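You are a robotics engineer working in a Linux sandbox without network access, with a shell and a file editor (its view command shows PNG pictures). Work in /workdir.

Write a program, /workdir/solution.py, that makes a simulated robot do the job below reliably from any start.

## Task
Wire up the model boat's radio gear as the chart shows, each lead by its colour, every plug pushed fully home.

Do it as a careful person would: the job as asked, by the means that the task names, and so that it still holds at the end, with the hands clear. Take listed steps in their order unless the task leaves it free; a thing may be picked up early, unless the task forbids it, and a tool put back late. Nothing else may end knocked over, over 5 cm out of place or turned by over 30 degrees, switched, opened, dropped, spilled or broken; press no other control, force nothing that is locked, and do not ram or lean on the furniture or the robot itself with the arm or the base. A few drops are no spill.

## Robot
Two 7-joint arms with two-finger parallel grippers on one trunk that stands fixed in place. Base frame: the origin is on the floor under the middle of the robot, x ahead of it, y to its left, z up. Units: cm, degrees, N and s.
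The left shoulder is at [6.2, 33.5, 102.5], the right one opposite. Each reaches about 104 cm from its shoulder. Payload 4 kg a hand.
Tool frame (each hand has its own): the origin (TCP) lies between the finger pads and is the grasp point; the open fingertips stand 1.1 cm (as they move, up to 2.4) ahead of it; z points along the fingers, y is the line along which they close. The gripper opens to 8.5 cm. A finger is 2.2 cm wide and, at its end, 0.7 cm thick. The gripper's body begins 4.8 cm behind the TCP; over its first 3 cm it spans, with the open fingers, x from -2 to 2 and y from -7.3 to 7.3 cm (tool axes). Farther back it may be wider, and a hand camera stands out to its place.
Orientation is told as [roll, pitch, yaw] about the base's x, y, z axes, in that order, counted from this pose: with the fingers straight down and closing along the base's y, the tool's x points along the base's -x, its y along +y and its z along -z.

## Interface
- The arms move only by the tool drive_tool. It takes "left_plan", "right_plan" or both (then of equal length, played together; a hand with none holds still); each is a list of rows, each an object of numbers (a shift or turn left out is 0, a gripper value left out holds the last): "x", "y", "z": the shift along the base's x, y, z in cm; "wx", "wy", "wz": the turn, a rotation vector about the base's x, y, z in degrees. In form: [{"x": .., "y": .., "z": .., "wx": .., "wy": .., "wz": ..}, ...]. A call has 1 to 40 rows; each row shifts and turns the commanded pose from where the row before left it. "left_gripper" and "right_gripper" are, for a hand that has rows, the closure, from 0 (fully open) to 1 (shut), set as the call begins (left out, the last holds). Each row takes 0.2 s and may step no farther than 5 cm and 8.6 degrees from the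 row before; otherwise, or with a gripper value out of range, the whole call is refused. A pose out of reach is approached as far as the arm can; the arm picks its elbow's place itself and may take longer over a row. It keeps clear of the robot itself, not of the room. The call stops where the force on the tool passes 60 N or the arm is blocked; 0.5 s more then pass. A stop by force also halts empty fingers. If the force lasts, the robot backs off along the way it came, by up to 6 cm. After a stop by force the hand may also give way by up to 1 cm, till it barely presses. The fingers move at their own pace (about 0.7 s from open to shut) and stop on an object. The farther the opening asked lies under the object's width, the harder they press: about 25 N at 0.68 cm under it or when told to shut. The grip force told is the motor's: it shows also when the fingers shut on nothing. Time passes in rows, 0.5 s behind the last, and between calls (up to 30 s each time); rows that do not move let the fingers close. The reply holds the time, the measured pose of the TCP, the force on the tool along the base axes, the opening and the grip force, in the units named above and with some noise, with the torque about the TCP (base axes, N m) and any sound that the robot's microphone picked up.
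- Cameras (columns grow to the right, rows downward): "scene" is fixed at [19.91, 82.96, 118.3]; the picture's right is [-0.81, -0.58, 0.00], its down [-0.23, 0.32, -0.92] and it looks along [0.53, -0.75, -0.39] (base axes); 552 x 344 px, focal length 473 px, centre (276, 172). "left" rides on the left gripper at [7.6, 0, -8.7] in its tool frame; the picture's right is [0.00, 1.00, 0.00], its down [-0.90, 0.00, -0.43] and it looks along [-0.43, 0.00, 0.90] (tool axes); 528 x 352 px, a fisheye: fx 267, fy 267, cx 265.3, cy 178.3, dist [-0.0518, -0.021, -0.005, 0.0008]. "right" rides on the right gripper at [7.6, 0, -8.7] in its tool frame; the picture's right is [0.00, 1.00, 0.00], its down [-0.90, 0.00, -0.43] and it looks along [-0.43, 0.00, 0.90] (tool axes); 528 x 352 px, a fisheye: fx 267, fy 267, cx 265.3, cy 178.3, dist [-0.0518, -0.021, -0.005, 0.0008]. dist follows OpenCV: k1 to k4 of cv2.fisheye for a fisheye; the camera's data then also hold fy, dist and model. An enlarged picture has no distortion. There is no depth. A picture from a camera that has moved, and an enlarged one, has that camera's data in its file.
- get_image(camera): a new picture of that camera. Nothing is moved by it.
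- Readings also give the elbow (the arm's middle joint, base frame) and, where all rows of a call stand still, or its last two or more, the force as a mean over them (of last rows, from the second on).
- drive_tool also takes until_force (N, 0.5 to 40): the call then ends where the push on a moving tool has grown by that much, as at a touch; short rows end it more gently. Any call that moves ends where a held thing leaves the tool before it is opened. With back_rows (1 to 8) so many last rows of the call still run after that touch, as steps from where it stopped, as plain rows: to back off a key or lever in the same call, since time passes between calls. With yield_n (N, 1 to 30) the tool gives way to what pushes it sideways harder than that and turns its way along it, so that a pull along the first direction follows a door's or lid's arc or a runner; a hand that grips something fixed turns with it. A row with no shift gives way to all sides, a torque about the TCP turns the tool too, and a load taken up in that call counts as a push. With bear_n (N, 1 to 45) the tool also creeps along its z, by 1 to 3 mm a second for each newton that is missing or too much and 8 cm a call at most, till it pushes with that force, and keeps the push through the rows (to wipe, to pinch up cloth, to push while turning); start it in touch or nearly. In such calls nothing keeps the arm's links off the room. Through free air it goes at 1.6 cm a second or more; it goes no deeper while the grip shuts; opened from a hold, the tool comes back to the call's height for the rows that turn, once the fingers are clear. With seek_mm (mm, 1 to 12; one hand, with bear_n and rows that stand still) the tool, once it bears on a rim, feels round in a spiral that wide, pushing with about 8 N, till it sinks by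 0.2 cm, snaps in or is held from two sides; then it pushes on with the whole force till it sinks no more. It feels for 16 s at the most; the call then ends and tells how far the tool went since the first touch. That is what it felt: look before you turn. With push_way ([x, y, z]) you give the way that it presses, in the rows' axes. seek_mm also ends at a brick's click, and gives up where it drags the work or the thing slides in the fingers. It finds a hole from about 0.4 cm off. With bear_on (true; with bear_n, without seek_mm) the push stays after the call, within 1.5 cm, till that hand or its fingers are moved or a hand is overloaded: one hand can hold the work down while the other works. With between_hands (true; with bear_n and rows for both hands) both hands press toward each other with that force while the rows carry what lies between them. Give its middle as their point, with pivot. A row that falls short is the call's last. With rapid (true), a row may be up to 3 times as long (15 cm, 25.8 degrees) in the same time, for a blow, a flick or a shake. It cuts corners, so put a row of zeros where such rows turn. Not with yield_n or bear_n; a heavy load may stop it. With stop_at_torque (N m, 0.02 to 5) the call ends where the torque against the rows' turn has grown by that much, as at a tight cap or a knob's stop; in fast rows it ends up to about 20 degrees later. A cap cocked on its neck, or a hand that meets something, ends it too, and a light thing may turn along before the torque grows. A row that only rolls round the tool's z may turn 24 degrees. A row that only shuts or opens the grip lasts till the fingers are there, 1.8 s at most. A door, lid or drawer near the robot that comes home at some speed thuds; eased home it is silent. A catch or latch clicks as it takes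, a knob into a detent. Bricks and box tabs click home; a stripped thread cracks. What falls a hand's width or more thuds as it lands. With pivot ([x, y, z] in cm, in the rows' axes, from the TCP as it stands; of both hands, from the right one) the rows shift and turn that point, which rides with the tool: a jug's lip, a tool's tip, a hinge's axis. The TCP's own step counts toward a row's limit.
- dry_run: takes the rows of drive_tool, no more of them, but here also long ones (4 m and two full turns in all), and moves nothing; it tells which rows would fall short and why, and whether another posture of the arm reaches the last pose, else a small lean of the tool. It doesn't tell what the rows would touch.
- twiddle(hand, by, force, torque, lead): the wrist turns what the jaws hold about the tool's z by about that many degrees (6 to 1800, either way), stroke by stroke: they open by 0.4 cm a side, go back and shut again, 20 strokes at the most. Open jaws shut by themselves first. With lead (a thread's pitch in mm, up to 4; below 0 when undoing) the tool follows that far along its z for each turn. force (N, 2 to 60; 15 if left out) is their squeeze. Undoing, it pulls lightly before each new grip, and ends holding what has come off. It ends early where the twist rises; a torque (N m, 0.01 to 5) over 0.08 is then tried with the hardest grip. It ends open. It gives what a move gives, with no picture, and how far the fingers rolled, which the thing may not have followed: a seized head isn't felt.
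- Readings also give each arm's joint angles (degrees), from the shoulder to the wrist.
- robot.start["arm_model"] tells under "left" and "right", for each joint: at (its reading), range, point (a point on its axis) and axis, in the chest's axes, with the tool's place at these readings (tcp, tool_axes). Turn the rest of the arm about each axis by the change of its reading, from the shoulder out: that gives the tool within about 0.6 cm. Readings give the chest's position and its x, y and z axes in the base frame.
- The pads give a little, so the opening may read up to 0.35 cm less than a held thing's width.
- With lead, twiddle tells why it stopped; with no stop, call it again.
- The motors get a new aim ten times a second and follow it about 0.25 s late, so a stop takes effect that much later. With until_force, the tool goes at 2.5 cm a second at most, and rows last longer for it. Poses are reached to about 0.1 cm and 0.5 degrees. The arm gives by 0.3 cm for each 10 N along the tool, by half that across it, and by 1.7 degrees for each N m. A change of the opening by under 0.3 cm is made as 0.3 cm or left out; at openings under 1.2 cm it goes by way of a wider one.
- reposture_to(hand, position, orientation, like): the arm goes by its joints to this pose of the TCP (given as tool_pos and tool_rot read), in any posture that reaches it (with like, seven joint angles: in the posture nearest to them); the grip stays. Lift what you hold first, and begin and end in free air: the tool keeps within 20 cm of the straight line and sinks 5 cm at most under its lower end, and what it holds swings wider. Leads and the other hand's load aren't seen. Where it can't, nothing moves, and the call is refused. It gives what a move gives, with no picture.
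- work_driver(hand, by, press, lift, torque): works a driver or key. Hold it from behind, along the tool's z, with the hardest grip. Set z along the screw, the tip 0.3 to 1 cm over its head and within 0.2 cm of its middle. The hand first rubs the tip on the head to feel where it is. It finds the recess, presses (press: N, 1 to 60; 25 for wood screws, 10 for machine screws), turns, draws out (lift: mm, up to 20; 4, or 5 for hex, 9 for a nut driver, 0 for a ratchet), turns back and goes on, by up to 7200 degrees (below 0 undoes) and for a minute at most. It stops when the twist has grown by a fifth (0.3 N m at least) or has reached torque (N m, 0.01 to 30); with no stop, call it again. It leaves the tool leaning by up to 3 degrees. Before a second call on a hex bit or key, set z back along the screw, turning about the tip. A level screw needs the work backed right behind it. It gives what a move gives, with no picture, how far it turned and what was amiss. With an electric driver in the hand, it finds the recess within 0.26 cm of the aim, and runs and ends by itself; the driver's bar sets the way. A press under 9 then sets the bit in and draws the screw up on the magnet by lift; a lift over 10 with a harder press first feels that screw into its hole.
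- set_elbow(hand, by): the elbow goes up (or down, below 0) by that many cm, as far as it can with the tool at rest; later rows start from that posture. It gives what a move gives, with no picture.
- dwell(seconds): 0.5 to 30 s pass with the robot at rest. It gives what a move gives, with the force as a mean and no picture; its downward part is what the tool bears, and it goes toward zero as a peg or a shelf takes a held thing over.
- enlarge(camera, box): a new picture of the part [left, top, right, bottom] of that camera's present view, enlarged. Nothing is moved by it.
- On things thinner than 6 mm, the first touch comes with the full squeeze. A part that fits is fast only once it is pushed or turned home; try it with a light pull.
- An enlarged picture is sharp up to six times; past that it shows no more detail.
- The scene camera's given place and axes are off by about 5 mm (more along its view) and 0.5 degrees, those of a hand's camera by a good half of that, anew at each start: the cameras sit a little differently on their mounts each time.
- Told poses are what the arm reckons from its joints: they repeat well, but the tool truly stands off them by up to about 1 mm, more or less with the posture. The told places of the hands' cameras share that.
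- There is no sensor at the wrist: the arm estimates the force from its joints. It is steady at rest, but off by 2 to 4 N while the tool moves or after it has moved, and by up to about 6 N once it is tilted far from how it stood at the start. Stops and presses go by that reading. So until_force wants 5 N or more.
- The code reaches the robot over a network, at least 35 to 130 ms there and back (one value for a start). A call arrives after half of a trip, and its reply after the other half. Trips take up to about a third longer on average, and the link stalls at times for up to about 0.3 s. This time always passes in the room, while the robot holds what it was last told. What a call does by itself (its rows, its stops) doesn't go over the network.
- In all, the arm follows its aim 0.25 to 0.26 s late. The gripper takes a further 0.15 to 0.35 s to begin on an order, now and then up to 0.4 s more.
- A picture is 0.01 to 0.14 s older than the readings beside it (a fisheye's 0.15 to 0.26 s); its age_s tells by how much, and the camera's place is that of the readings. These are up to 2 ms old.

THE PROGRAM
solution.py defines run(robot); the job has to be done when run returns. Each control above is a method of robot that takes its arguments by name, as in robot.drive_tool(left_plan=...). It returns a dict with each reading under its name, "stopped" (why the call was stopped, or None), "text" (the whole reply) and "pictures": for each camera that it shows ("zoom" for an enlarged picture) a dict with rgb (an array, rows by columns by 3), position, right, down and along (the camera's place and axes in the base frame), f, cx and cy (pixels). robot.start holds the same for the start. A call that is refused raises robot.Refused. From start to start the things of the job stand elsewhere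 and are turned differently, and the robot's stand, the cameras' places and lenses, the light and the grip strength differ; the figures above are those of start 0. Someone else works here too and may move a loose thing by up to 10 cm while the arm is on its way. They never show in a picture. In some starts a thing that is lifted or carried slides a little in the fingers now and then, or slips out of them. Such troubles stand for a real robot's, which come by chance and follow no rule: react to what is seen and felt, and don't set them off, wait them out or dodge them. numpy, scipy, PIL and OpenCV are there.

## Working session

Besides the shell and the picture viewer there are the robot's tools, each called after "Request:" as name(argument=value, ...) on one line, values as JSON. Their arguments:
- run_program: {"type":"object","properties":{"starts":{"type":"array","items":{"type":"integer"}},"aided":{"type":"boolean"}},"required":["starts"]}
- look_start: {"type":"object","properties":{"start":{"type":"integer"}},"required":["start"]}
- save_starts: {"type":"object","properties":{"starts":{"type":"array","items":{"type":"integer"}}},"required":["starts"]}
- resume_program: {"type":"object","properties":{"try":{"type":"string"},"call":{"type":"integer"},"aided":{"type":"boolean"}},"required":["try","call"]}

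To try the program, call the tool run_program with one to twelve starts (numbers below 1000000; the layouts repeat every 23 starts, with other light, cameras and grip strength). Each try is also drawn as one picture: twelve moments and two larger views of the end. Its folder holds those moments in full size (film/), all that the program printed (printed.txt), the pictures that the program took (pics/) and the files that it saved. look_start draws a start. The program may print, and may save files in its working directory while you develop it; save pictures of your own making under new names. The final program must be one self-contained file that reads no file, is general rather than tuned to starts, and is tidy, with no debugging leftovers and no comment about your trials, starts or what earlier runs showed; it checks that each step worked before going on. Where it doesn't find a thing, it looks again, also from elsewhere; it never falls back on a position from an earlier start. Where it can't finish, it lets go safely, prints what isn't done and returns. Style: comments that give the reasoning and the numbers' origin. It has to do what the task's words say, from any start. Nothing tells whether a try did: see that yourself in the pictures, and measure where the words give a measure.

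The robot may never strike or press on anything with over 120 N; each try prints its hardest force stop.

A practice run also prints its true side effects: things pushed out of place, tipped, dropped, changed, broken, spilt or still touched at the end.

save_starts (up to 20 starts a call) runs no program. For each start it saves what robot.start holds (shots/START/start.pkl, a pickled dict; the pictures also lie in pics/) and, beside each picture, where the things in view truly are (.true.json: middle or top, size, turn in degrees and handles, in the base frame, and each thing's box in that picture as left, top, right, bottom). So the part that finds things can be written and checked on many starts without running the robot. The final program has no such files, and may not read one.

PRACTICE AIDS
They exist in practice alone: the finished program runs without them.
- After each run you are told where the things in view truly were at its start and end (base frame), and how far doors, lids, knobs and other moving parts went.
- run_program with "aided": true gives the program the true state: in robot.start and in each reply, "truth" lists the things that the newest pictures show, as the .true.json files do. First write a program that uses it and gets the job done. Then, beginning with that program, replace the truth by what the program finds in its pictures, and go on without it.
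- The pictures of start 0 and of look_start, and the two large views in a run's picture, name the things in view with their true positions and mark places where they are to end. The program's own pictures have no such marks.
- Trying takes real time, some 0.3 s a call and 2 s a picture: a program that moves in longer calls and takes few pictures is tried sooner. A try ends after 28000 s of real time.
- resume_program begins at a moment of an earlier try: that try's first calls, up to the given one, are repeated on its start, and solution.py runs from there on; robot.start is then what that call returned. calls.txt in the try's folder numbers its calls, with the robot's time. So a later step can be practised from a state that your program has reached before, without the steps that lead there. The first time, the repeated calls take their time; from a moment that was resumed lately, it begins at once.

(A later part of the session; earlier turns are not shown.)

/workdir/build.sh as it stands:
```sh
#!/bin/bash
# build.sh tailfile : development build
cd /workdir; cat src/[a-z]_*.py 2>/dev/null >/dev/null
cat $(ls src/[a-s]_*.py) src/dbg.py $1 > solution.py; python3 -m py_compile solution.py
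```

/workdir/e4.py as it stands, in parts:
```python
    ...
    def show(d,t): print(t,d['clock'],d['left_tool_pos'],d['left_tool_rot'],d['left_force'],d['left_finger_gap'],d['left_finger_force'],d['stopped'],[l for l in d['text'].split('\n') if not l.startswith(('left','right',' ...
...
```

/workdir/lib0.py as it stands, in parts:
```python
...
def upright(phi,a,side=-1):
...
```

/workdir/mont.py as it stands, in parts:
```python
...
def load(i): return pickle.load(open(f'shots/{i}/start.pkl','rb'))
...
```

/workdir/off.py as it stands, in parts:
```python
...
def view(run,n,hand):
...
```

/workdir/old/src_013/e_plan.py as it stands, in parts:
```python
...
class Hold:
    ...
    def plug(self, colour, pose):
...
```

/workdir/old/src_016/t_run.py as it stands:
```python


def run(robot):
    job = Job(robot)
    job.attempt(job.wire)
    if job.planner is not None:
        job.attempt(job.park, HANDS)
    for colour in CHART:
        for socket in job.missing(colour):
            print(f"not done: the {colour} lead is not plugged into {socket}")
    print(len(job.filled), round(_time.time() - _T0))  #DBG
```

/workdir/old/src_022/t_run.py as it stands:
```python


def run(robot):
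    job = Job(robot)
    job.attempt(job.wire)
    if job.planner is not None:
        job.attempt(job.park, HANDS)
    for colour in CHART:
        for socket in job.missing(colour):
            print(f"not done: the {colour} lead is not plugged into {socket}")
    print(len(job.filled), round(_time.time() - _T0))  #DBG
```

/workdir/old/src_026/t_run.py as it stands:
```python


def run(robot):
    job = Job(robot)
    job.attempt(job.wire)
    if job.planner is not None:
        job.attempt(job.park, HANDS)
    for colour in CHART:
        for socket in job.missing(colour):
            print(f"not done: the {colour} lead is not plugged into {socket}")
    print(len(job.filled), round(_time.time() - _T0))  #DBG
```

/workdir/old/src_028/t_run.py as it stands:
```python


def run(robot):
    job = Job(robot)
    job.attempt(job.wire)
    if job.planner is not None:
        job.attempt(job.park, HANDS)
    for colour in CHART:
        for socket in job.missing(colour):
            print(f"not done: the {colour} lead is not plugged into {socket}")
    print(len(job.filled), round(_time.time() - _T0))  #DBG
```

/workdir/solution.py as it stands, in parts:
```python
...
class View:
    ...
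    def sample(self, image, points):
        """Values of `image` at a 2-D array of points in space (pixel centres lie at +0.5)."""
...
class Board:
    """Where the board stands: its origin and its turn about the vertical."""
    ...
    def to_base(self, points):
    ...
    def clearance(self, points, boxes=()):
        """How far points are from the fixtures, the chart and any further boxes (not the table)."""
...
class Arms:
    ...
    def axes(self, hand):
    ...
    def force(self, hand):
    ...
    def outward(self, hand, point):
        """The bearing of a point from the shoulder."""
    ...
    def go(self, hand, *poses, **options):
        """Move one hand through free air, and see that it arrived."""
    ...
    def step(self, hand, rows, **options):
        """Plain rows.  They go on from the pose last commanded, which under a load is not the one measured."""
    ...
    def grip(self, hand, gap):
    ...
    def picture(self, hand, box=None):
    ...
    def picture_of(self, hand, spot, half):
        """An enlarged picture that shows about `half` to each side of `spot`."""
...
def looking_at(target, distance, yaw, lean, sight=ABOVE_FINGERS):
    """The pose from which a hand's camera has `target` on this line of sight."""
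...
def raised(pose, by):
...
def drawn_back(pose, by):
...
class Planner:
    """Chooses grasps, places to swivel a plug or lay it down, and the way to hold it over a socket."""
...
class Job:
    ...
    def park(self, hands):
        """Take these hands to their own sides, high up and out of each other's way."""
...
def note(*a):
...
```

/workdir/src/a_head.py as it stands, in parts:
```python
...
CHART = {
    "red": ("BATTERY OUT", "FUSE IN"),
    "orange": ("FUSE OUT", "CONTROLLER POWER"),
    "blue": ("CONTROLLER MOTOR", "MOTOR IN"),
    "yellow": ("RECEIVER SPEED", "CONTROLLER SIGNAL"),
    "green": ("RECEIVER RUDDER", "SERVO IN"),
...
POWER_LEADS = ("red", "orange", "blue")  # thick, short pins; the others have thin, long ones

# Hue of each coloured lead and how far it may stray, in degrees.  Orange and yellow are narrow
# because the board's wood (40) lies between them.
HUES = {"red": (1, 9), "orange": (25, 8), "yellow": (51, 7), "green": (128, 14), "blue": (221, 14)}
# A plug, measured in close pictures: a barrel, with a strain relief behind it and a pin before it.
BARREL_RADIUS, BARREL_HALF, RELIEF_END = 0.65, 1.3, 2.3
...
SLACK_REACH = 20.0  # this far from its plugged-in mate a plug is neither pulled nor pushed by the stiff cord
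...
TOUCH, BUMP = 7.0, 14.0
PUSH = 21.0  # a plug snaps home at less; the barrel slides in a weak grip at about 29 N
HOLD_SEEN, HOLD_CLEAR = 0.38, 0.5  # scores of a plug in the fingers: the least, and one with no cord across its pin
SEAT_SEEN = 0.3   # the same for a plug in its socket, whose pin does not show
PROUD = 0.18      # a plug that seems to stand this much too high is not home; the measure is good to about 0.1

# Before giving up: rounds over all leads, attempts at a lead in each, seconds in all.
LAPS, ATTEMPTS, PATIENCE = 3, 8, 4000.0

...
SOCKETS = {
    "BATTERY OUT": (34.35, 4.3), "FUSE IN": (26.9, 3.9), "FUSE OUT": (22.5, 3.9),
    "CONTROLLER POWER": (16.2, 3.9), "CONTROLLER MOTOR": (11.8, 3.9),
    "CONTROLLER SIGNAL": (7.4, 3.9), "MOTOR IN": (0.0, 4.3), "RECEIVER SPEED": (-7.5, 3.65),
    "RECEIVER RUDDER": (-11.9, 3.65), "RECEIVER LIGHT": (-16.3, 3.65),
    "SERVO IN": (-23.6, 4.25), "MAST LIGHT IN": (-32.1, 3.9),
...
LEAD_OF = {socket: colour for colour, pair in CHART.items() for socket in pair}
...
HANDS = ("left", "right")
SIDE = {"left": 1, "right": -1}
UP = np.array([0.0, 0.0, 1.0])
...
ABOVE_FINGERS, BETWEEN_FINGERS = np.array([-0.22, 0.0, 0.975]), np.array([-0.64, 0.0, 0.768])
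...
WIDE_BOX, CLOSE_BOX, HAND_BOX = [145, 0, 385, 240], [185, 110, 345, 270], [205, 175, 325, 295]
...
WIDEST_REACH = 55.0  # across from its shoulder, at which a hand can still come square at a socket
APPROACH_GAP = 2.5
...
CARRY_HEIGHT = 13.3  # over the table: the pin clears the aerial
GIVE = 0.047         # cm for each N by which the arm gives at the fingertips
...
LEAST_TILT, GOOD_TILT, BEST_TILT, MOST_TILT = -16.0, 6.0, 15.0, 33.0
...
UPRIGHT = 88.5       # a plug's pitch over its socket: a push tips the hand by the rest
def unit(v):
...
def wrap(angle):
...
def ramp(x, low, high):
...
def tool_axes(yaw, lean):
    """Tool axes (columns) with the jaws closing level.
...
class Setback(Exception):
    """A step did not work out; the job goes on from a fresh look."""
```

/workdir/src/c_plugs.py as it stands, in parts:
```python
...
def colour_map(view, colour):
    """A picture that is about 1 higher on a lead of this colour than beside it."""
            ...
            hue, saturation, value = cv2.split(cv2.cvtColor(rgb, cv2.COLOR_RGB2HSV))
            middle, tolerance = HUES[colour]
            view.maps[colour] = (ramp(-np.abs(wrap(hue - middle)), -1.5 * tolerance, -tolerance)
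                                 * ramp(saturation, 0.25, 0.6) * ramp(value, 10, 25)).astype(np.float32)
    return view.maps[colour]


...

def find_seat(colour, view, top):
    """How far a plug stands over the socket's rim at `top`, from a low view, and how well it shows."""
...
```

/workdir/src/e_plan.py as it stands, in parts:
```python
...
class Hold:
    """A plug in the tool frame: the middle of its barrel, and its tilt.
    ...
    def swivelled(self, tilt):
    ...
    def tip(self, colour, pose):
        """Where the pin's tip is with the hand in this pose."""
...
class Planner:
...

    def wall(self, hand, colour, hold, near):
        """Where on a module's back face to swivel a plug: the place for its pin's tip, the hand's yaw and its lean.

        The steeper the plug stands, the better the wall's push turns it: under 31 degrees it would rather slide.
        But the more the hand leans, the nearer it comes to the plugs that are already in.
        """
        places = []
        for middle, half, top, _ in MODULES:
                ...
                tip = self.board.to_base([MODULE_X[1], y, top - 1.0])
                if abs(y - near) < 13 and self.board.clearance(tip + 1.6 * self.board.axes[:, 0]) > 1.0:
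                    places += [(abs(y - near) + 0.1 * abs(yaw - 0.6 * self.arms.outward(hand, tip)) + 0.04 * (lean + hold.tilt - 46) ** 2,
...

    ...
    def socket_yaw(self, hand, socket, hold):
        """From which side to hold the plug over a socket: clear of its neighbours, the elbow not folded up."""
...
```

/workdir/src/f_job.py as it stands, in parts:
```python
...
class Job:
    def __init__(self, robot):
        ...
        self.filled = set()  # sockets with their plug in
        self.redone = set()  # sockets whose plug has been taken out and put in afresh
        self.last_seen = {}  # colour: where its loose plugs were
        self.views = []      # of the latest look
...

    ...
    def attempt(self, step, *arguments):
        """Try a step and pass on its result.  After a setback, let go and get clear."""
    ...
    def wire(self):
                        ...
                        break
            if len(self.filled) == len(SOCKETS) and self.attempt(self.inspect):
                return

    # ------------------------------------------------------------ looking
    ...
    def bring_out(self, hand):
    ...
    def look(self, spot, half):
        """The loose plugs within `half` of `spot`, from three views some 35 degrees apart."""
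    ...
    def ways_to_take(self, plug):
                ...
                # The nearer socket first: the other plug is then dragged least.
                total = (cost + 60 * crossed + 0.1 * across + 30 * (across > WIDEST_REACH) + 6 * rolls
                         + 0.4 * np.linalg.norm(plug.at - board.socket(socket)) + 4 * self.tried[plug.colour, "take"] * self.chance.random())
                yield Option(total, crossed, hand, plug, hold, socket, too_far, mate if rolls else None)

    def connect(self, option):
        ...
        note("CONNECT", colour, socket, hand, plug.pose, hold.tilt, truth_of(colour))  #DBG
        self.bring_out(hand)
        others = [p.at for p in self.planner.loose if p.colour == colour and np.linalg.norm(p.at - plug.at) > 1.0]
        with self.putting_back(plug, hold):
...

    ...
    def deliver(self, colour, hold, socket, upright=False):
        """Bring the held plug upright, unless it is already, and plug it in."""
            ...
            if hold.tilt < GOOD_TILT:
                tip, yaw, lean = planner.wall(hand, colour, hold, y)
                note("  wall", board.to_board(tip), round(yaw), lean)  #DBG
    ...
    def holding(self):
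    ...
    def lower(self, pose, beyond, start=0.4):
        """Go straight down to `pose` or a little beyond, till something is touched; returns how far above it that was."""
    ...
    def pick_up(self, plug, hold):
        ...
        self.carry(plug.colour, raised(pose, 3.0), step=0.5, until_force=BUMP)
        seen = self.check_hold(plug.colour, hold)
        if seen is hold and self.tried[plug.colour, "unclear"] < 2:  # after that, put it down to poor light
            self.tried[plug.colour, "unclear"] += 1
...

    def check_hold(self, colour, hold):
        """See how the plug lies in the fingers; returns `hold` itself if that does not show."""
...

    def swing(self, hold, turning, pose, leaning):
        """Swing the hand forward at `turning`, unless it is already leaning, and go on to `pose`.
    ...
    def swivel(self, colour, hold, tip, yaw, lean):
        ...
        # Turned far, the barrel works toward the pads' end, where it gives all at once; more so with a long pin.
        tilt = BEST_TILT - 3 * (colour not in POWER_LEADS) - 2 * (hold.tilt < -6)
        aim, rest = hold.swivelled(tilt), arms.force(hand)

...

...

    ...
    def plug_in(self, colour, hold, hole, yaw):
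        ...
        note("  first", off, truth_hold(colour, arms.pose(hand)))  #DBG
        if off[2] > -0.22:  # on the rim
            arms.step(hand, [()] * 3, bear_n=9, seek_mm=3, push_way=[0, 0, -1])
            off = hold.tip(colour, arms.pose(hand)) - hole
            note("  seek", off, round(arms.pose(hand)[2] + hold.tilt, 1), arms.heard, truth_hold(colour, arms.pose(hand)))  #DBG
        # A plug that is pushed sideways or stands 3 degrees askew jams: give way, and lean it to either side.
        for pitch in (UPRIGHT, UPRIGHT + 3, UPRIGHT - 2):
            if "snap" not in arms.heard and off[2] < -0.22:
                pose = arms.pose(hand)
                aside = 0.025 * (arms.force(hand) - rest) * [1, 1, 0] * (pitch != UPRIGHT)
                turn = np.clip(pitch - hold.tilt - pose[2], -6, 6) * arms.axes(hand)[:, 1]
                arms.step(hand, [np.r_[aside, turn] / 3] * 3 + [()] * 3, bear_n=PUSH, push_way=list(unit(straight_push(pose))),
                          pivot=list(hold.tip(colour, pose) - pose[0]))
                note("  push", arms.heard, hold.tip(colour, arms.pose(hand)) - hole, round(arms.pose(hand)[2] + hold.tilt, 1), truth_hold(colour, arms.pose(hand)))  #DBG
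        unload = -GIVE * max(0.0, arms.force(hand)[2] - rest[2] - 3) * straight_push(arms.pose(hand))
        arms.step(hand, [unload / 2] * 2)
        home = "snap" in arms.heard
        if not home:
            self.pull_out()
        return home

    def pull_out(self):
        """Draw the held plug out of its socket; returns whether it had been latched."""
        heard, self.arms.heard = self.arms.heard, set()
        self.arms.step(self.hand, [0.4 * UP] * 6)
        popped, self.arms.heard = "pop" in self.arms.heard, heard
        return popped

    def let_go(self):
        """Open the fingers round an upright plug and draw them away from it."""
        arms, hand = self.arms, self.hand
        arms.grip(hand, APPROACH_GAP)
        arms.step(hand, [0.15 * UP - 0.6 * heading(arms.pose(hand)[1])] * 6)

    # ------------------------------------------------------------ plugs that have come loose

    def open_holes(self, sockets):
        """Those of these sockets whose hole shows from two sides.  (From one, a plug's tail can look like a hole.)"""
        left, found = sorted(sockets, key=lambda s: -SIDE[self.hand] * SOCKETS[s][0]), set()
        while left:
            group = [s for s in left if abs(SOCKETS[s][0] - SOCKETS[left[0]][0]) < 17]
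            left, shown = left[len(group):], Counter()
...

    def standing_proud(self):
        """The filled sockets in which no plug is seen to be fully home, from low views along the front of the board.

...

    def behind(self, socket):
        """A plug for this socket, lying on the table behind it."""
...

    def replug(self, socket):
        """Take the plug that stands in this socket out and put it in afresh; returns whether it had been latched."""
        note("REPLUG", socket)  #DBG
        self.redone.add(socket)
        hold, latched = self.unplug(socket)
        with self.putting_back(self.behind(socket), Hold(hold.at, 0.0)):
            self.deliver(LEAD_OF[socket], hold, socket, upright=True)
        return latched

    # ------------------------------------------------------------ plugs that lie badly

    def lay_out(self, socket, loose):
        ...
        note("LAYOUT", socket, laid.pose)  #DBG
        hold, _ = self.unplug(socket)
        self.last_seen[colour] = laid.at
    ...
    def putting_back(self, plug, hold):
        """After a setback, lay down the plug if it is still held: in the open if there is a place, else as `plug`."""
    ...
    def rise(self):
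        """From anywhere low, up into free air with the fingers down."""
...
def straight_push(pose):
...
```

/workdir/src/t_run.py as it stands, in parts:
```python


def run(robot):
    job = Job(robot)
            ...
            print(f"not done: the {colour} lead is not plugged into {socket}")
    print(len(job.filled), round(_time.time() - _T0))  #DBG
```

```bash
cd /workdir && cat sub.py && cp -r src old/src_028b && cat > /tmp/ed1.py <<'EOF'
import sys; sys.path.insert(0,'/workdir')
def sub(f,a,b):
    p='/workdir/src/'+f; s=open(p).read(); assert s.count(a)==1,(f,a,s.count(a)); open(p,'w').write(s.replace(a,b))
def cut(f,a,b,new):
    p='/workdir/src/'+f; s=open(p).read(); assert s.count(a)==1,(a,s.count(a)); i=s.index(a); j=s.index(b,i); open(p,'w').write(s[:i]+new+s[j:])

# hues
cut('a_head.py','# Hue of each coloured lead','# A plug, measured','''# Hues of the coloured leads, from and to, in degrees.  The board's wood (40) lies between orange and yellow.
HUES = {"red": (-8, 10), "orange": (17, 33), "yellow": (44, 72), "green": (112, 144), "blue": (205, 237)}
''')
cut('c_plugs.py','            middle, tolerance = HUES[colour]','    return view.maps[colour]','''            hue -= 5 * ramp(view.rgb[..., 0], 245, 254)  # where red is overexposed, green gains on it
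            low, high = HUES[colour]
            beyond = np.abs(wrap(hue - (low + high) / 2)) - (high - low) / 2
            view.maps[colour] = ((1 - ramp(beyond, 0, 3.7)) * ramp(saturation, 0.25, 0.6) * ramp(value, 10, 25)).astype(np.float32)
''')

# caught cord
sub('c_plugs.py','def find_seat(','''def overlaid(colour, hold, pose, view):
    """Does another coloured lead's cord run across the held barrel?  One that does covers a tenth of it or more."""
    barrel = hold.at + np.linspace(-1.3, 1.1, 25)[:, None, None] * hold.pin + np.linspace(-0.5, 0.5, 11)[:, None] * [0, 1, 0]
    barrel = pose[0] + barrel @ tool_axes(*pose[1:]).T
    return any(np.mean(view.sample(colour_map(view, other), barrel) > 0.5) > 0.07 for other in HUES if other != colour)


def find_seat(''')
cut('f_job.py','        seen = self.check_hold(plug.colour, hold)\n','    def check_hold','''        if self.tried[plug.colour, "caught"] < 2 and overlaid(plug.colour, hold, arms.pose(hand), arms.picture(hand, HAND_BOX)):
            self.tried[plug.colour, "caught"] += 1
            self.lower(pose, 0.2)
            arms.grip(hand, APPROACH_GAP)
            raise Setback(f"another cord is caught with the {plug.colour} plug")
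        return self.check_hold(plug.colour, hold)

''')

# wall
sub('e_plan.py','def wall(self, hand, colour, hold, near):','def wall(self, hand, colour, hold, near, anchor):')
sub('e_plan.py','''        But the more the hand leans, the nearer it comes to the plugs that are already in.
''','''        But the more the hand leans, the nearer it comes to the plugs that are already in.
        The place is to be near `near` along the board, and within the cord's reach of `anchor`, if there is one.
''')
sub('e_plan.py','''                if abs(y - near) < 13 and self.board.clearance(tip + 1.6 * self.board.axes[:, 0]) > 1.0:''',
'''                in_reach = abs(y - near) < SLACK_REACH and (anchor is None or np.linalg.norm(tip - anchor) < SLACK_REACH)
                if in_reach and self.board.clearance(tip + 1.6 * self.board.axes[:, 0]) > 1.0:''')
sub('f_job.py','planner.wall(hand, colour, hold, y)','planner.wall(hand, colour, hold, y, anchor)')
sub('f_job.py','''        tilt = BEST_TILT - 3 * (colour not in POWER_LEADS) - 2 * (hold.tilt < -6)
''','''        tilt = min(BEST_TILT - 3 * (colour not in POWER_LEADS) - 2 * (hold.tilt < -6), hold.tilt + 22)
''')
sub('f_job.py','''                total = (cost + 60 * crossed + 0.1 * across + 30 * (across > WIDEST_REACH) + 6 * rolls
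                         + 0.4 * np.linalg.norm(plug.at - board.socket(socket)) + 4 * self.tried[plug.colour, "take"] * self.chance.random())
''','''                total = (cost + 60 * crossed + 0.1 * across + 30 * (across > WIDEST_REACH) + 6 * rolls
                         + 0.4 * np.linalg.norm(plug.at - board.socket(socket)) + 5 * self.tried[plug.colour, "to " + socket]
                         + 4 * self.tried[plug.colour, "take"] * self.chance.random())
''')
sub('f_job.py','''        self.bring_out(hand)
        others = [p.at for p''','''        self.tried[colour, "to " + socket] += 1
        self.bring_out(hand)
        others = [p.at for p''')

# pushing
cut('f_job.py','        # A plug that is pushed sideways or stands','    def pull_out','''        if off[2] > -0.22:
            self.pull_out()
            return False
        self.push(colour, hold, UPRIGHT)
        jammed = "snap" not in arms.heard
        # A plug that is pushed sideways or stands 3 degrees askew jams: give way, and lean it to either side.
        for pitch in (UPRIGHT + 3, UPRIGHT - 2):
            if "snap" not in arms.heard:
                self.push(colour, hold, pitch, 0.025 * (arms.force(hand) - rest) * [1, 1, 0])
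        self.ease_off(rest)
        if "snap" not in arms.heard:
            self.pull_out()
            return False
        if jammed:  # it has latched, but may still stick 2 mm short
            arms.grip(hand, APPROACH_GAP)
            self.press_home(colour, hold)
        return True

    def push(self, colour, hold, pitch, aside=np.zeros(3)):
        """Bear down on the held plug in its socket, while leaning it to this pitch about its tip."""
        arms, hand = self.arms, self.hand
        pose = arms.pose(hand)
        turn = np.clip(pitch - hold.tilt - pose[2], -6, 6) * arms.axes(hand)[:, 1]
        arms.step(hand, [np.r_[aside, turn] / 3] * 3 + [()] * 3, bear_n=PUSH, push_way=list(unit(straight_push(pose))),
                  pivot=list(hold.tip(colour, pose) - pose[0]))
        note("  push", arms.heard, hold.tip(colour, arms.pose(hand)) - min((self.board.socket(s) for s in SOCKETS), key=lambda p: np.linalg.norm(p - pose[0])), round(arms.pose(hand)[2] + hold.tilt, 1))  #DBG

    def ease_off(self, rest):
        """Take the push off, so that the hand does not spring forward when the fingers open."""
        arms, hand = self.arms, self.hand
        back = -GIVE * max(0.0, arms.force(hand)[2] - rest[2] - 3) * straight_push(arms.pose(hand))
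        arms.step(hand, [back / 2] * 2)

    def press_home(self, colour, hold):
        """Shut the fingers on a plug that stands in its socket, and push.  Gripped afresh, it is straight and cannot jam."""
        arms, hand = self.arms, self.hand
        arms.grip(hand, 0.0)
        if self.holding():
            rest = arms.force(hand)
            self.push(colour, hold.swivelled(90.0 - arms.pose(hand)[2]), UPRIGHT)
            self.ease_off(rest)

''')

# inspection
cut('f_job.py','    def standing_proud(self):','    def behind(self','''    def seats(self):
        """For each filled socket, how far its plug stands proud; None if the plug does not show.

        The views are low ones from the robot's side.  Looking between the fingers, the hand can stay almost upright.
        """
        arms, board, lifts = self.arms, self.board, {}
        for hand in sorted(HANDS, key=lambda h: h != self.hand):
            row, seen = [s for s in SOCKETS if s in self.filled and (board.socket(s)[1] > 0) == (hand == "left")], {}
            for socket in row[::SIDE[hand]]:
                top, looks = board.socket(socket), []
                for turn, lean in ((155, -25), (130, -25), (160, -12)):  # a cord may hang in the way of the first
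                    pose = looking_at(top + UP, 27.0, arms.outward(hand, top) - turn * SIDE[hand], lean, BETWEEN_FINGERS)
                    if not seen and not looks:
                        self.bring_out(hand)
                        arms.go(hand, raised(pose, 12.0), gap=8.5)
                    arms.go(hand, pose)
                    looks.append(find_seat(LEAD_OF[socket], arms.picture_of(hand, top + UP, 3.5), top))
                    if looks[-1][1] > SEAT_CLEAR:
                        break
                if len(looks) > 1: note("  looks", socket, np.round(looks, 2).tolist())  #DBG
                seen[socket] = max(looks, key=lambda look: look[1])
            note("  seats", hand, {s: (round(float(a), 2), round(float(b), 2)) for s, (a, b) in seen.items()})  #DBG
            if seen:
                arms.go(hand, raised(arms.pose(hand), 12.0))
                # What all of them have in common is the arm's own error.
                usual = np.median([0.0] + [lift for lift, score in seen.values() if score > SEAT_SEEN])
                lifts.update({s: lift - usual if score > SEAT_SEEN else None for s, (lift, score) in seen.items()})
        return lifts

    def inspect(self):
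        """Are all plugs that were put in still home?  A cord that catches in another's loop can draw its plugs up.

        One that does not look it is pressed in; if that has been done, it is taken out and put in afresh.
        """
        if "pop" in self.arms.heard:
            self.arms.heard.discard("pop")
            self.redone.clear()
        lifts = self.seats()
        hidden = {s for s, lift in lifts.items() if lift is None}
        proud = {s for s in set(lifts) - hidden if lifts[s] > PROUD * (1 + (self.redone[s] > 1))}
        note("INSPECT proud", proud, "hidden", hidden)  #DBG
        empty = self.open_holes(hidden | proud)
        self.filled -= empty
        doubtful = sorted((proud | {s for s in hidden if not self.redone[s]}) - empty)
        for socket in doubtful:
            self.redone[socket] += 1
            (self.press if self.redone[socket] % 2 else self.replug)(socket)
        return not empty and not doubtful

    def mend(self, colour):
        """A plug was heard to unlatch during work on this lead: find out which."""
        if self.inspect():  # it does not show, so try the likeliest
            middle = np.mean([SOCKETS[s][0] for s in CHART[colour]])
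            for socket in sorted(self.filled, key=lambda s: (LEAD_OF[s] != colour, abs(SOCKETS[s][0] - middle)))[:4]:
                if self.press(socket):
                    break

    def take_standing(self, socket):
        """Grasp the plug that stands in this socket; returns its hold."""
        arms, board, top = self.arms, self.board, self.board.socket(socket)
        self.bring_out("left" if top[1] > 0 else "right")
        hand, hold = self.hand, self.planner.hold(self.behind(socket), BEST_TILT)
        pose = hold.pose(top + (BARREL_HALF + 0.25) * UP, self.planner.socket_yaw(hand, socket, hold), 90.0)
        self.swing(hold, board.to_base([6.0, SOCKETS[socket][0], CARRY_HEIGHT + 8]), raised(drawn_back(pose, 3.0), 9.0), False)
        arms.go(hand, drawn_back(pose, 3.0), pose, gap=APPROACH_GAP, step=0.5, until_force=BUMP)
        arms.grip(hand, 0.0)
        if not self.holding():
            self.filled.discard(socket)
            self.let_go()
            raise Setback(f"the fingers did not close on a plug in {socket}")
        return hold

    def press(self, socket):
        """Push the plug that stands in this socket home; returns whether it had been unlatched."""
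        note("PRESS", socket)  #DBG
        hold = self.take_standing(socket)
        self.arms.heard.discard("snap")
        self.press_home(LEAD_OF[socket], hold)
        self.let_go()
        self.rise()
        return "snap" in self.arms.heard

    def unplug(self, socket):
        """Take out the plug that stands in this socket; returns its hold."""
        hold = self.take_standing(socket)
        self.filled.discard(socket)
        self.pull_out()
        return hold

''')
cut('f_job.py','    def replug(self','    # ------------------------------------------------------------ plugs that lie badly','''    def replug(self, socket):
        """Take the plug that stands in this socket out and put it in afresh."""
        note("REPLUG", socket)  #DBG
        hold = self.unplug(socket)
        with self.putting_back(self.behind(socket), Hold(hold.at, 0.0)):
            self.deliver(LEAD_OF[socket], hold, socket, upright=True)

''')
sub('f_job.py','hold, _ = self.unplug(socket)','hold = self.unplug(socket)')
cut('f_job.py','    def pull_out(self):','    def let_go','''    def pull_out(self):
        """Draw the held plug out of its socket.  The pop that this makes is no news."""
        heard = set(self.arms.heard)
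        self.arms.step(self.hand, [0.4 * UP] * 6)
        self.arms.heard = heard

''')
sub('f_job.py','''        self.redone = set()  # sockets whose plug has been taken out and put in afresh
''','''        self.redone = Counter()  # socket: how often its plug has been seen to, since one last came loose
        self.checked = False     # all plugs have been seen to be home, and none touched since
''')
sub('f_job.py','''            if len(self.filled) == len(SOCKETS) and self.attempt(self.inspect):
                return
''','''            self.checked = len(self.filled) == len(SOCKETS) and self.attempt(self.inspect)
            if self.checked or self.arms.reading["clock"] > PATIENCE:
                return
''')
sub('a_head.py','''SEAT_SEEN = 0.3   # the same for a plug in its socket, whose pin does not show
PROUD = 0.18      # a plug''','''SEAT_SEEN, SEAT_CLEAR = 0.3, 0.38  # the same for a plug in its socket, whose pin does not show
PROUD = 0.18  # a plug''')
sub('a_head.py','LAPS, ATTEMPTS, PATIENCE = 3, 8, 4000.0','LAPS, ATTEMPTS, PATIENCE = 8, 8, 6000.0')
sub('t_run.py','''    print(len''','''    if len(job.filled) == len(SOCKETS) and not job.checked:
        print("not done: not every plug could be seen to be fully home")
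    print(job.checked, len''')
EOF
python3 /tmp/ed1.py && ./build.sh src/t_run.py && python3 -c "import ast;ast.parse(open('/workdir/solution.py').read())" && python3 -m pyflakes solution.py; cat src/t_exp.py; cat build.sh
```

```text
def sub(f, *pairs):
    s=open(f).read()
    for a,b in pairs:
        assert s.count(a)==1,(f,a,s.count(a))
        s=s.replace(a,b)
    open(f,'w').write(s)
def cut(f,a,b,new):
    s=open(f).read(); i=s.index(a); j=s.index(b,i) if b else len(s); open(f,'w').write(s[:i]+new+s[j:])

def run(robot):
    start = dict(robot.start)
    start["pictures"] = {h: robot.get_image(camera=h)["pictures"][h] for h in HANDS}
    start.setdefault("arm_model", {'left': {'at': [-44.63, 39.28, -93.5, 85.1, 39.47, 95.95, 134.99], 'range': [[-175.0, 175.0], [-126.0, 126.0], [-175.0, 175.0], [2.0, 145.0], [-175.0, 175.0], [-117.0, 117.0], [-175.0, 175.0]], 'point': [[6.0, 33.0, -12.84], [5.62, 33.38, 0.0], [14.65, 43.19, 16.28], [23.76, 52.23, 32.97], [38.04, 37.27, 35.55], [45.49, 29.81, 36.66], [45.49, 29.79, 19.92]], 'axis': [[0.0, 0.0, -1.0], [-0.7025, 0.7117, 0.0], [0.4506, 0.4448, 0.774], [0.5927, 0.4993, -0.632], [0.7036, -0.7028, 0.1046], [0.7067, 0.7075, 0.0003], [0.0009, -0.0005, -1.0]], 'slides': [False, False, False, False, False, False, False], 'tcp': [45.5, 29.78, 5.71], 'tool_axes': [[-1.0, -0.0009, -0.0009], [-0.0009, 1.0, -0.0005], [0.0009, -0.0005, -1.0]]}, 'right': {'at': [4.53, 18.56, -32.39, 79.29, 9.92, 84.83, 143.42], 'range': [[-175.0, 175.0], [-126.0, 126.0], [-175.0, 175.0], [2.0, 145.0], [-175.0, 175.0], [-117.0, 117.0], [-175.0, 175.0]], 'point': [[6.0, -33.0, -12.84], [6.04, -33.54, 0.0], [12.77, -33.64, 19.94], [19.08, -32.6, 40.0], [35.42, -19.76, 38.27], [43.9, -13.48, 37.34], [43.93, -13.46, 20.6]], 'axis': [[0.0, 0.0, 1.0], [-0.079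, 0.9969, 0.0], [-0.3173, -0.0251, -0.948], [-0.5729, 0.8017, 0.1705], [-0.8015, -0.5915, 0.0879], [-0.5939, 0.8046, -0.0011], [-0.0024, -0.0004, 1.0]], 'slides': [False, False, False, False, False, False, False], 'tcp': [43.97, -13.46, 6.39], 'tool_axes': [[-1.0, 0.0026, -0.0024], [0.0026, 1.0, 0.0004], [0.0024, 0.0004, -1.0]]}})
    robot.start = start
    job = Job(robot)
    arms = job.arms
    job.board = board = Board([60.75436338908498, 0.9324009266801682, 73.99065131027305, -0.020685018634639507])
    arms.mounts = {h: np.array(m) for h, m in {'left': [0.02278204613551743, -0.10731556551306021, 0.06785933774710515, -0.2792857616087693, -0.24260188991375622, 0.0531684272019617], 'right': [0.00468854393957172, -0.013449322756897667, 0.18362010428552, 0.036620048352069424, 0.24305581569369689, 0.023560982776403727]}.items()}
    job.filled |= set(SOCKETS)
    job.planner = Planner(arms, board, job.filled)
    for hand in HANDS:
        job.bring_out(hand)
        first = True
        for socket in sorted(SOCKETS, key=lambda s: -SIDE[hand] * SOCKETS[s][0])[:7]:
            top = board.socket(socket)
            yaw = 0.6 * arms.outward(hand, top)
            pose = looking_at(top, 20.0, yaw, 78.0)
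            if first:
                hold = job.planner.hold(job.behind(socket), BEST_TILT)
                job.swing(hold, board.to_base([6.0, SOCKETS[socket][0], CARRY_HEIGHT + 8]), raised(pose, 6.0), False)
            first = False
            arms.move({hand: [pose]})
            v = arms.picture_of(hand, top + UP, 3.5)
            keep("seat", dict(hand=hand, socket=socket))
        job.rise()
#!/bin/bash
# build.sh tailfile : development build
cd /workdir; cat src/[a-z]_*.py 2>/dev/null >/dev/null
cat $(ls src/[a-s]_*.py) src/dbg.py $1 > solution.py; python3 -m py_compile solution.py
python3.13: No module named pyflakes
```

```bash
cd /workdir && cat > mkres.py <<'EOF'
"""mkres.py RUN < body : build solution.py that resumes RUN with its calibration"""
import sys,pickle,glob,subprocess
run=sys.argv[1]; c=pickle.load(open(glob.glob(f'runs/{run}/k*_cal.pkl')[0],'rb'))
L=open('src/t_exp.py').read().split('\n')
head='\n'.join(L[:8])
head+=f"""
    job.board = board = Board({c['board'].tolist()})
    arms.mounts = {{h: np.array(m) for h, m in { {h:m.tolist() for h,m in c['mounts'].items()} }.items()}}
    arms.gains = {{h: np.array(m, np.float32) for h, m in { {h:m.tolist() for h,m in c['gains'].items()} }.items()}}
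    job.planner = Planner(arms, board, job.filled)
"""
open('src/t_res.py','w').write('\n'+head+sys.stdin.read())
subprocess.run(['./build.sh','src/t_res.py'])
EOF
python3 mkres.py 028_start47 <<'EOF'
    global SEAT_CLEAR
    job.filled |= set(SOCKETS)
    job.hand = "right"
    SEAT_CLEAR = 9
    job.seats()
    SEAT_CLEAR = 0.38
    for s in ("CONTROLLER MOTOR", "FUSE IN", "BATTERY OUT", "CONTROLLER POWER", "MOTOR IN", "RECEIVER RUDDER", "MAST LIGHT IN"):
        note("snap?", job.attempt(job.press, s))
    # unlatch one just barely
    for s in ("RECEIVER LIGHT", "FUSE OUT"):
        job.take_standing(s)
        for k in range(12):
            arms.step(job.hand, [0.1 * UP])
            if "pop" in arms.heard: break
        note("popped", k, arms.heard)
        arms.step(job.hand, [-0.1 * UP])
        job.let_go(); job.rise()
        arms.heard.clear()
    arms.heard.add("pop")
    note("inspect", job.attempt(job.inspect))
    note("inspect", job.attempt(job.inspect))
    job.park(HANDS)
EOF
tail -32 solution.py | cut -c1-120 | head -14
```

```text
    start = dict(robot.start)
    start["pictures"] = {h: robot.get_image(camera=h)["pictures"][h] for h in HANDS}
    start.setdefault("arm_model", {'left': {'at': [-44.63, 39.28, -93.5, 85.1, 39.47, 95.95, 134.99], 'range': [[-175.0,
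    robot.start = start
    job = Job(robot)
    arms = job.arms
    job.board = board = Board([60.872079394828916, 0.8652164947987665, 74.01116816697545, -0.1586857292420312])
    arms.mounts = {h: np.array(m) for h, m in {'left': [-0.22231383912873812, -0.3111503443559668, -0.3845480650238854, 
    arms.gains = {h: np.array(m, np.float32) for h, m in {'left': [0.974910318851471, 0.9962335228919983, 1.030828475952
    job.planner = Planner(arms, board, job.filled)
    global SEAT_CLEAR
    job.filled |= set(SOCKETS)
    job.hand = "right"
    SEAT_CLEAR = 9
```

Request:
resume_program(try="028_start47", call=1016)

```text
start 47: the program ran to its end; ended at 2256 s after 299 calls; force stops 0; side effects: none; picture: runs/029_start47/film.png
truly, at the start (base frame, cm): red lead middle [86.1, 18.4, 74.2]; red plug middle [79.5, 20.8, 74.6], turned -118.0 degrees; red plug middle [76.9, 15.9, 74.6], turned -118.0 degrees; orange lead middle [82.5, 40.0, 74.2]; orange plug middle [73.3, 38.0, 74.6], turned -61.0 degrees; orange plug middle [76.0, 33.2, 74.6], turned -61.0 degrees; blue lead middle [81.5, 7.2, 74.2]; blue plug middle [73.0, 11.1, 74.6], turned -98.0 degrees; blue plug middle [72.2, 5.7, 74.6], turned -98.0 degrees; yellow lead middle [88.0, -17.6, 74.2]; yellow plug middle [82.0, -13.2, 74.6], turned -115.0 degrees; yellow plug middle [79.6, -18.2, 74.6], turned -115.0 degrees; green lead middle [81.4, -29.1, 74.2]; green plug middle [72.3, -32.0, 74.6], turned -55.0 degrees; green plug middle [75.4, -36.6, 74.6], turned -55.0 degrees; white lead middle [86.9, -2.9, 74.2]
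truly, at the end (base frame, cm): red lead middle [63.3, 33.2, 81.3]; red plug middle [60.9, 35.1, 79.5], turned 101.0 degrees; red plug middle [60.9, 27.8, 79.1], turned -86.0 degrees; orange lead middle [55.4, 13.3, 79.1]; orange plug middle [55.9, 16.1, 75.0], turned -179.0 degrees; orange plug middle [60.8, 17.2, 79.1], turned 31.0 degrees; blue lead middle [63.6, 9.2, 80.6]; blue plug middle [60.8, 12.8, 79.1], turned -97.0 degrees; blue plug middle [60.8, 0.9, 79.5], turned -65.0 degrees; yellow lead middle [64.1, 0.5, 80.4]; yellow plug middle [60.8, 8.4, 78.9], turned -84.0 degrees; yellow plug middle [60.8, -6.4, 78.7], turned -99.0 degrees; green lead middle [63.8, -15.1, 79.6]; green plug middle [60.8, -22.6, 79.3], turned -90.0 degrees; green plug middle [60.8, -10.8, 78.7], turned -25.0 degrees; white lead middle [54.5, -28.3, 75.6]
```

```bash
cd /workdir && grep -v "^  <" runs/029_start47/log.txt | cut -c1-260; grep "heard" runs/029_start47/log.txt | sed -E 's/ J \[.*\] el [0-9]*//' | cut -c1-170
```

```text
[7]   looks MAST LIGHT IN [[-0.09, 0.51], [-0.03, 0.41], [-0.12, 0.63]]
[13]   looks SERVO IN [[-0.12, 0.48], [-0.06, 0.52], [-0.06, 0.47]]
[19]   looks RECEIVER LIGHT [[-0.03, 0.54], [-0.09, 0.56], [-0.09, 0.61]]
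[25]   looks RECEIVER RUDDER [[-0.09, 0.48], [-0.09, 0.51], [-0.09, 0.55]]
[31]   looks RECEIVER SPEED [[-0.09, 0.57], [-0.12, 0.59], [-0.09, 0.56]]
[31]   seats right {'MAST LIGHT IN': (-0.12, 0.63), 'SERVO IN': (-0.06, 0.52), 'RECEIVER LIGHT': (-0.09, 0.61), 'RECEIVER RUDDER': (-0.09, 0.55), 'RECEIVER SPEED': (-0.12, 0.59)}
[42]   looks BATTERY OUT [[0.06, 0.47], [-0.0, 0.47], [0.03, 0.47]]
[48]   looks FUSE IN [[0.06, 0.39], [0.15, 0.34], [0.06, 0.42]]
[54]   looks FUSE OUT [[0.03, 0.43], [0.03, 0.29], [0.06, 0.53]]
[60]   looks CONTROLLER POWER [[0.03, 0.53], [0.06, 0.61], [0.03, 0.59]]
[66]   looks CONTROLLER MOTOR [[0.06, 0.29], [0.06, 0.62], [0.06, 0.48]]
[72]   looks CONTROLLER SIGNAL [[0.06, 0.7], [0.06, 0.67], [-0.03, 0.6]]
[78]   looks MOTOR IN [[0.09, 0.54], [0.06, 0.59], [-0.0, 0.61]]
[78]   seats left {'BATTERY OUT': (-0.0, 0.47), 'FUSE IN': (0.06, 0.42), 'FUSE OUT': (0.06, 0.53), 'CONTROLLER POWER': (0.06, 0.61), 'CONTROLLER MOTOR': (0.06, 0.62), 'CONTROLLER SIGNAL': (0.06, 0.7), 'MOTOR IN': (-0.0, 0.61)}
[79] PRESS CONTROLLER MOTOR
[89]   push set() [ 0.08  0.13 -0.78] 90.3
[93] snap? False
[93] PRESS FUSE IN
[102]   push set() [-0.03  0.04 -0.82] 90.6
[106] snap? False
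[106] PRESS BATTERY OUT
[115]   push set() [-0.03 -0.01 -0.87] 90.2
[119] snap? False
[119] PRESS CONTROLLER POWER
[128]   push set() [ 0.02  0.13 -0.63] 90.6
[132] snap? False
[132] PRESS MOTOR IN
[141]   push set() [ 0.1   0.12 -0.63] 90.3
[145] snap? False
[145] PRESS RECEIVER RUDDER
[157]   push set() [ 0.22  0.07 -1.26] 90.5
[161] snap? False
[161] PRESS MAST LIGHT IN
[170]   push set() [-0.02 -0.11 -1.13] 90.4
[174] snap? False
[190] popped 8 {'pop'}
[209] popped 6 {'pop'}
[223]   looks FUSE IN [[0.12, 0.37], [0.03, 0.37], [0.15, 0.38]]
[229]   looks FUSE OUT [[0.12, 0.15], [0.09, 0.18], [0.78, 0.23]]
[237]   seats left {'BATTERY OUT': (0.03, 0.45), 'FUSE IN': (0.15, 0.38), 'FUSE OUT': (0.78, 0.23), 'CONTROLLER POWER': (0.06, 0.48), 'CONTROLLER MOTOR': (0.03, 0.56), 'CONTROLLER SIGNAL': (0.03, 0.65), 'MOTOR IN': (0.09, 0.49)}
[252]   looks RECEIVER LIGHT [[0.03, 0.21], [-0.03, 0.15], [0.57, 0.19]]
[256]   seats right {'MAST LIGHT IN': (-0.06, 0.44), 'SERVO IN': (-0.03, 0.48), 'RECEIVER LIGHT': (0.03, 0.21), 'RECEIVER RUDDER': (-0.09, 0.46), 'RECEIVER SPEED': (-0.06, 0.58)}
[257] INSPECT proud set() hidden {'FUSE OUT', 'RECEIVER LIGHT'}
[262]   shown {'RECEIVER LIGHT': 2}
[267]   shown {'FUSE OUT': 2}
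[267] INSPECT {'FUSE OUT', 'RECEIVER LIGHT'}
[267] inspect False
[281]   seats left {'BATTERY OUT': (-0.06, 0.47), 'FUSE IN': (0.06, 0.39), 'CONTROLLER POWER': (0.12, 0.5), 'CONTROLLER MOTOR': (0.09, 0.57), 'CONTROLLER SIGNAL': (0.06, 0.68), 'MOTOR IN': (0.09, 0.49)}
[294]   seats right {'MAST LIGHT IN': (-0.03, 0.44), 'SERVO IN': (-0.06, 0.47), 'RECEIVER RUDDER': (-0.06, 0.45), 'RECEIVER SPEED': (-0.12, 0.57)}
[295] INSPECT proud set() hidden set()
[295] INSPECT set()
[295] inspect True
  <190> 2088.6 drive r n=1 [58.76, -15.61, 81.3] [-0.7, 75.1, -173.0] F [-1.8, -4.1, 0.0] g 1.28 28.7  ['heard: pop']
  <194> 2097.1 drive r n=14 [59.05, -14.87, 96.15] [-0.2, 11.7, -160.4] F [0.8, -1.8, -0.9] g 2.48 0.0  ['heard: thud']
  <209> 2124.4 drive l n=1 [58.92, 23.13, 81.18] [0.0, 75.4, -171.7] F [-3.7, 2.9, -0.5] g 1.28 28.6  ['heard: pop']
  <213> 2132.2 drive l n=15 [59.2, 21.75, 95.9] [0.0, 12.2, 167.3] F [0.0, 3.2, -1.2] g 2.48 0.1  ['heard: thud']
```

View /workdir/runs/029_start47/film.png

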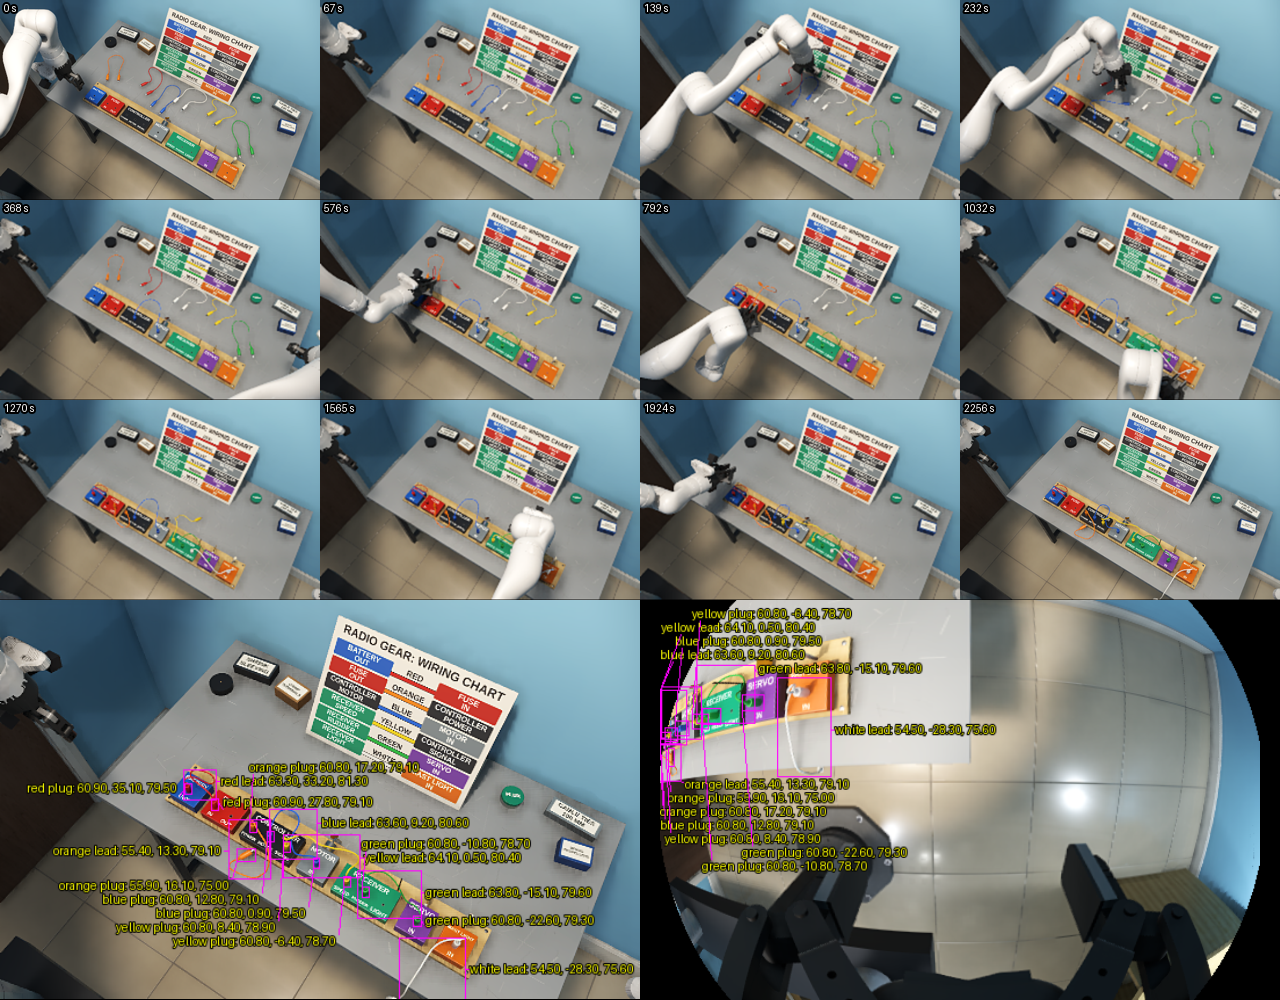

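```bash
cd /workdir && ./build.sh src/t_run.py
```

```text
(no output)
```

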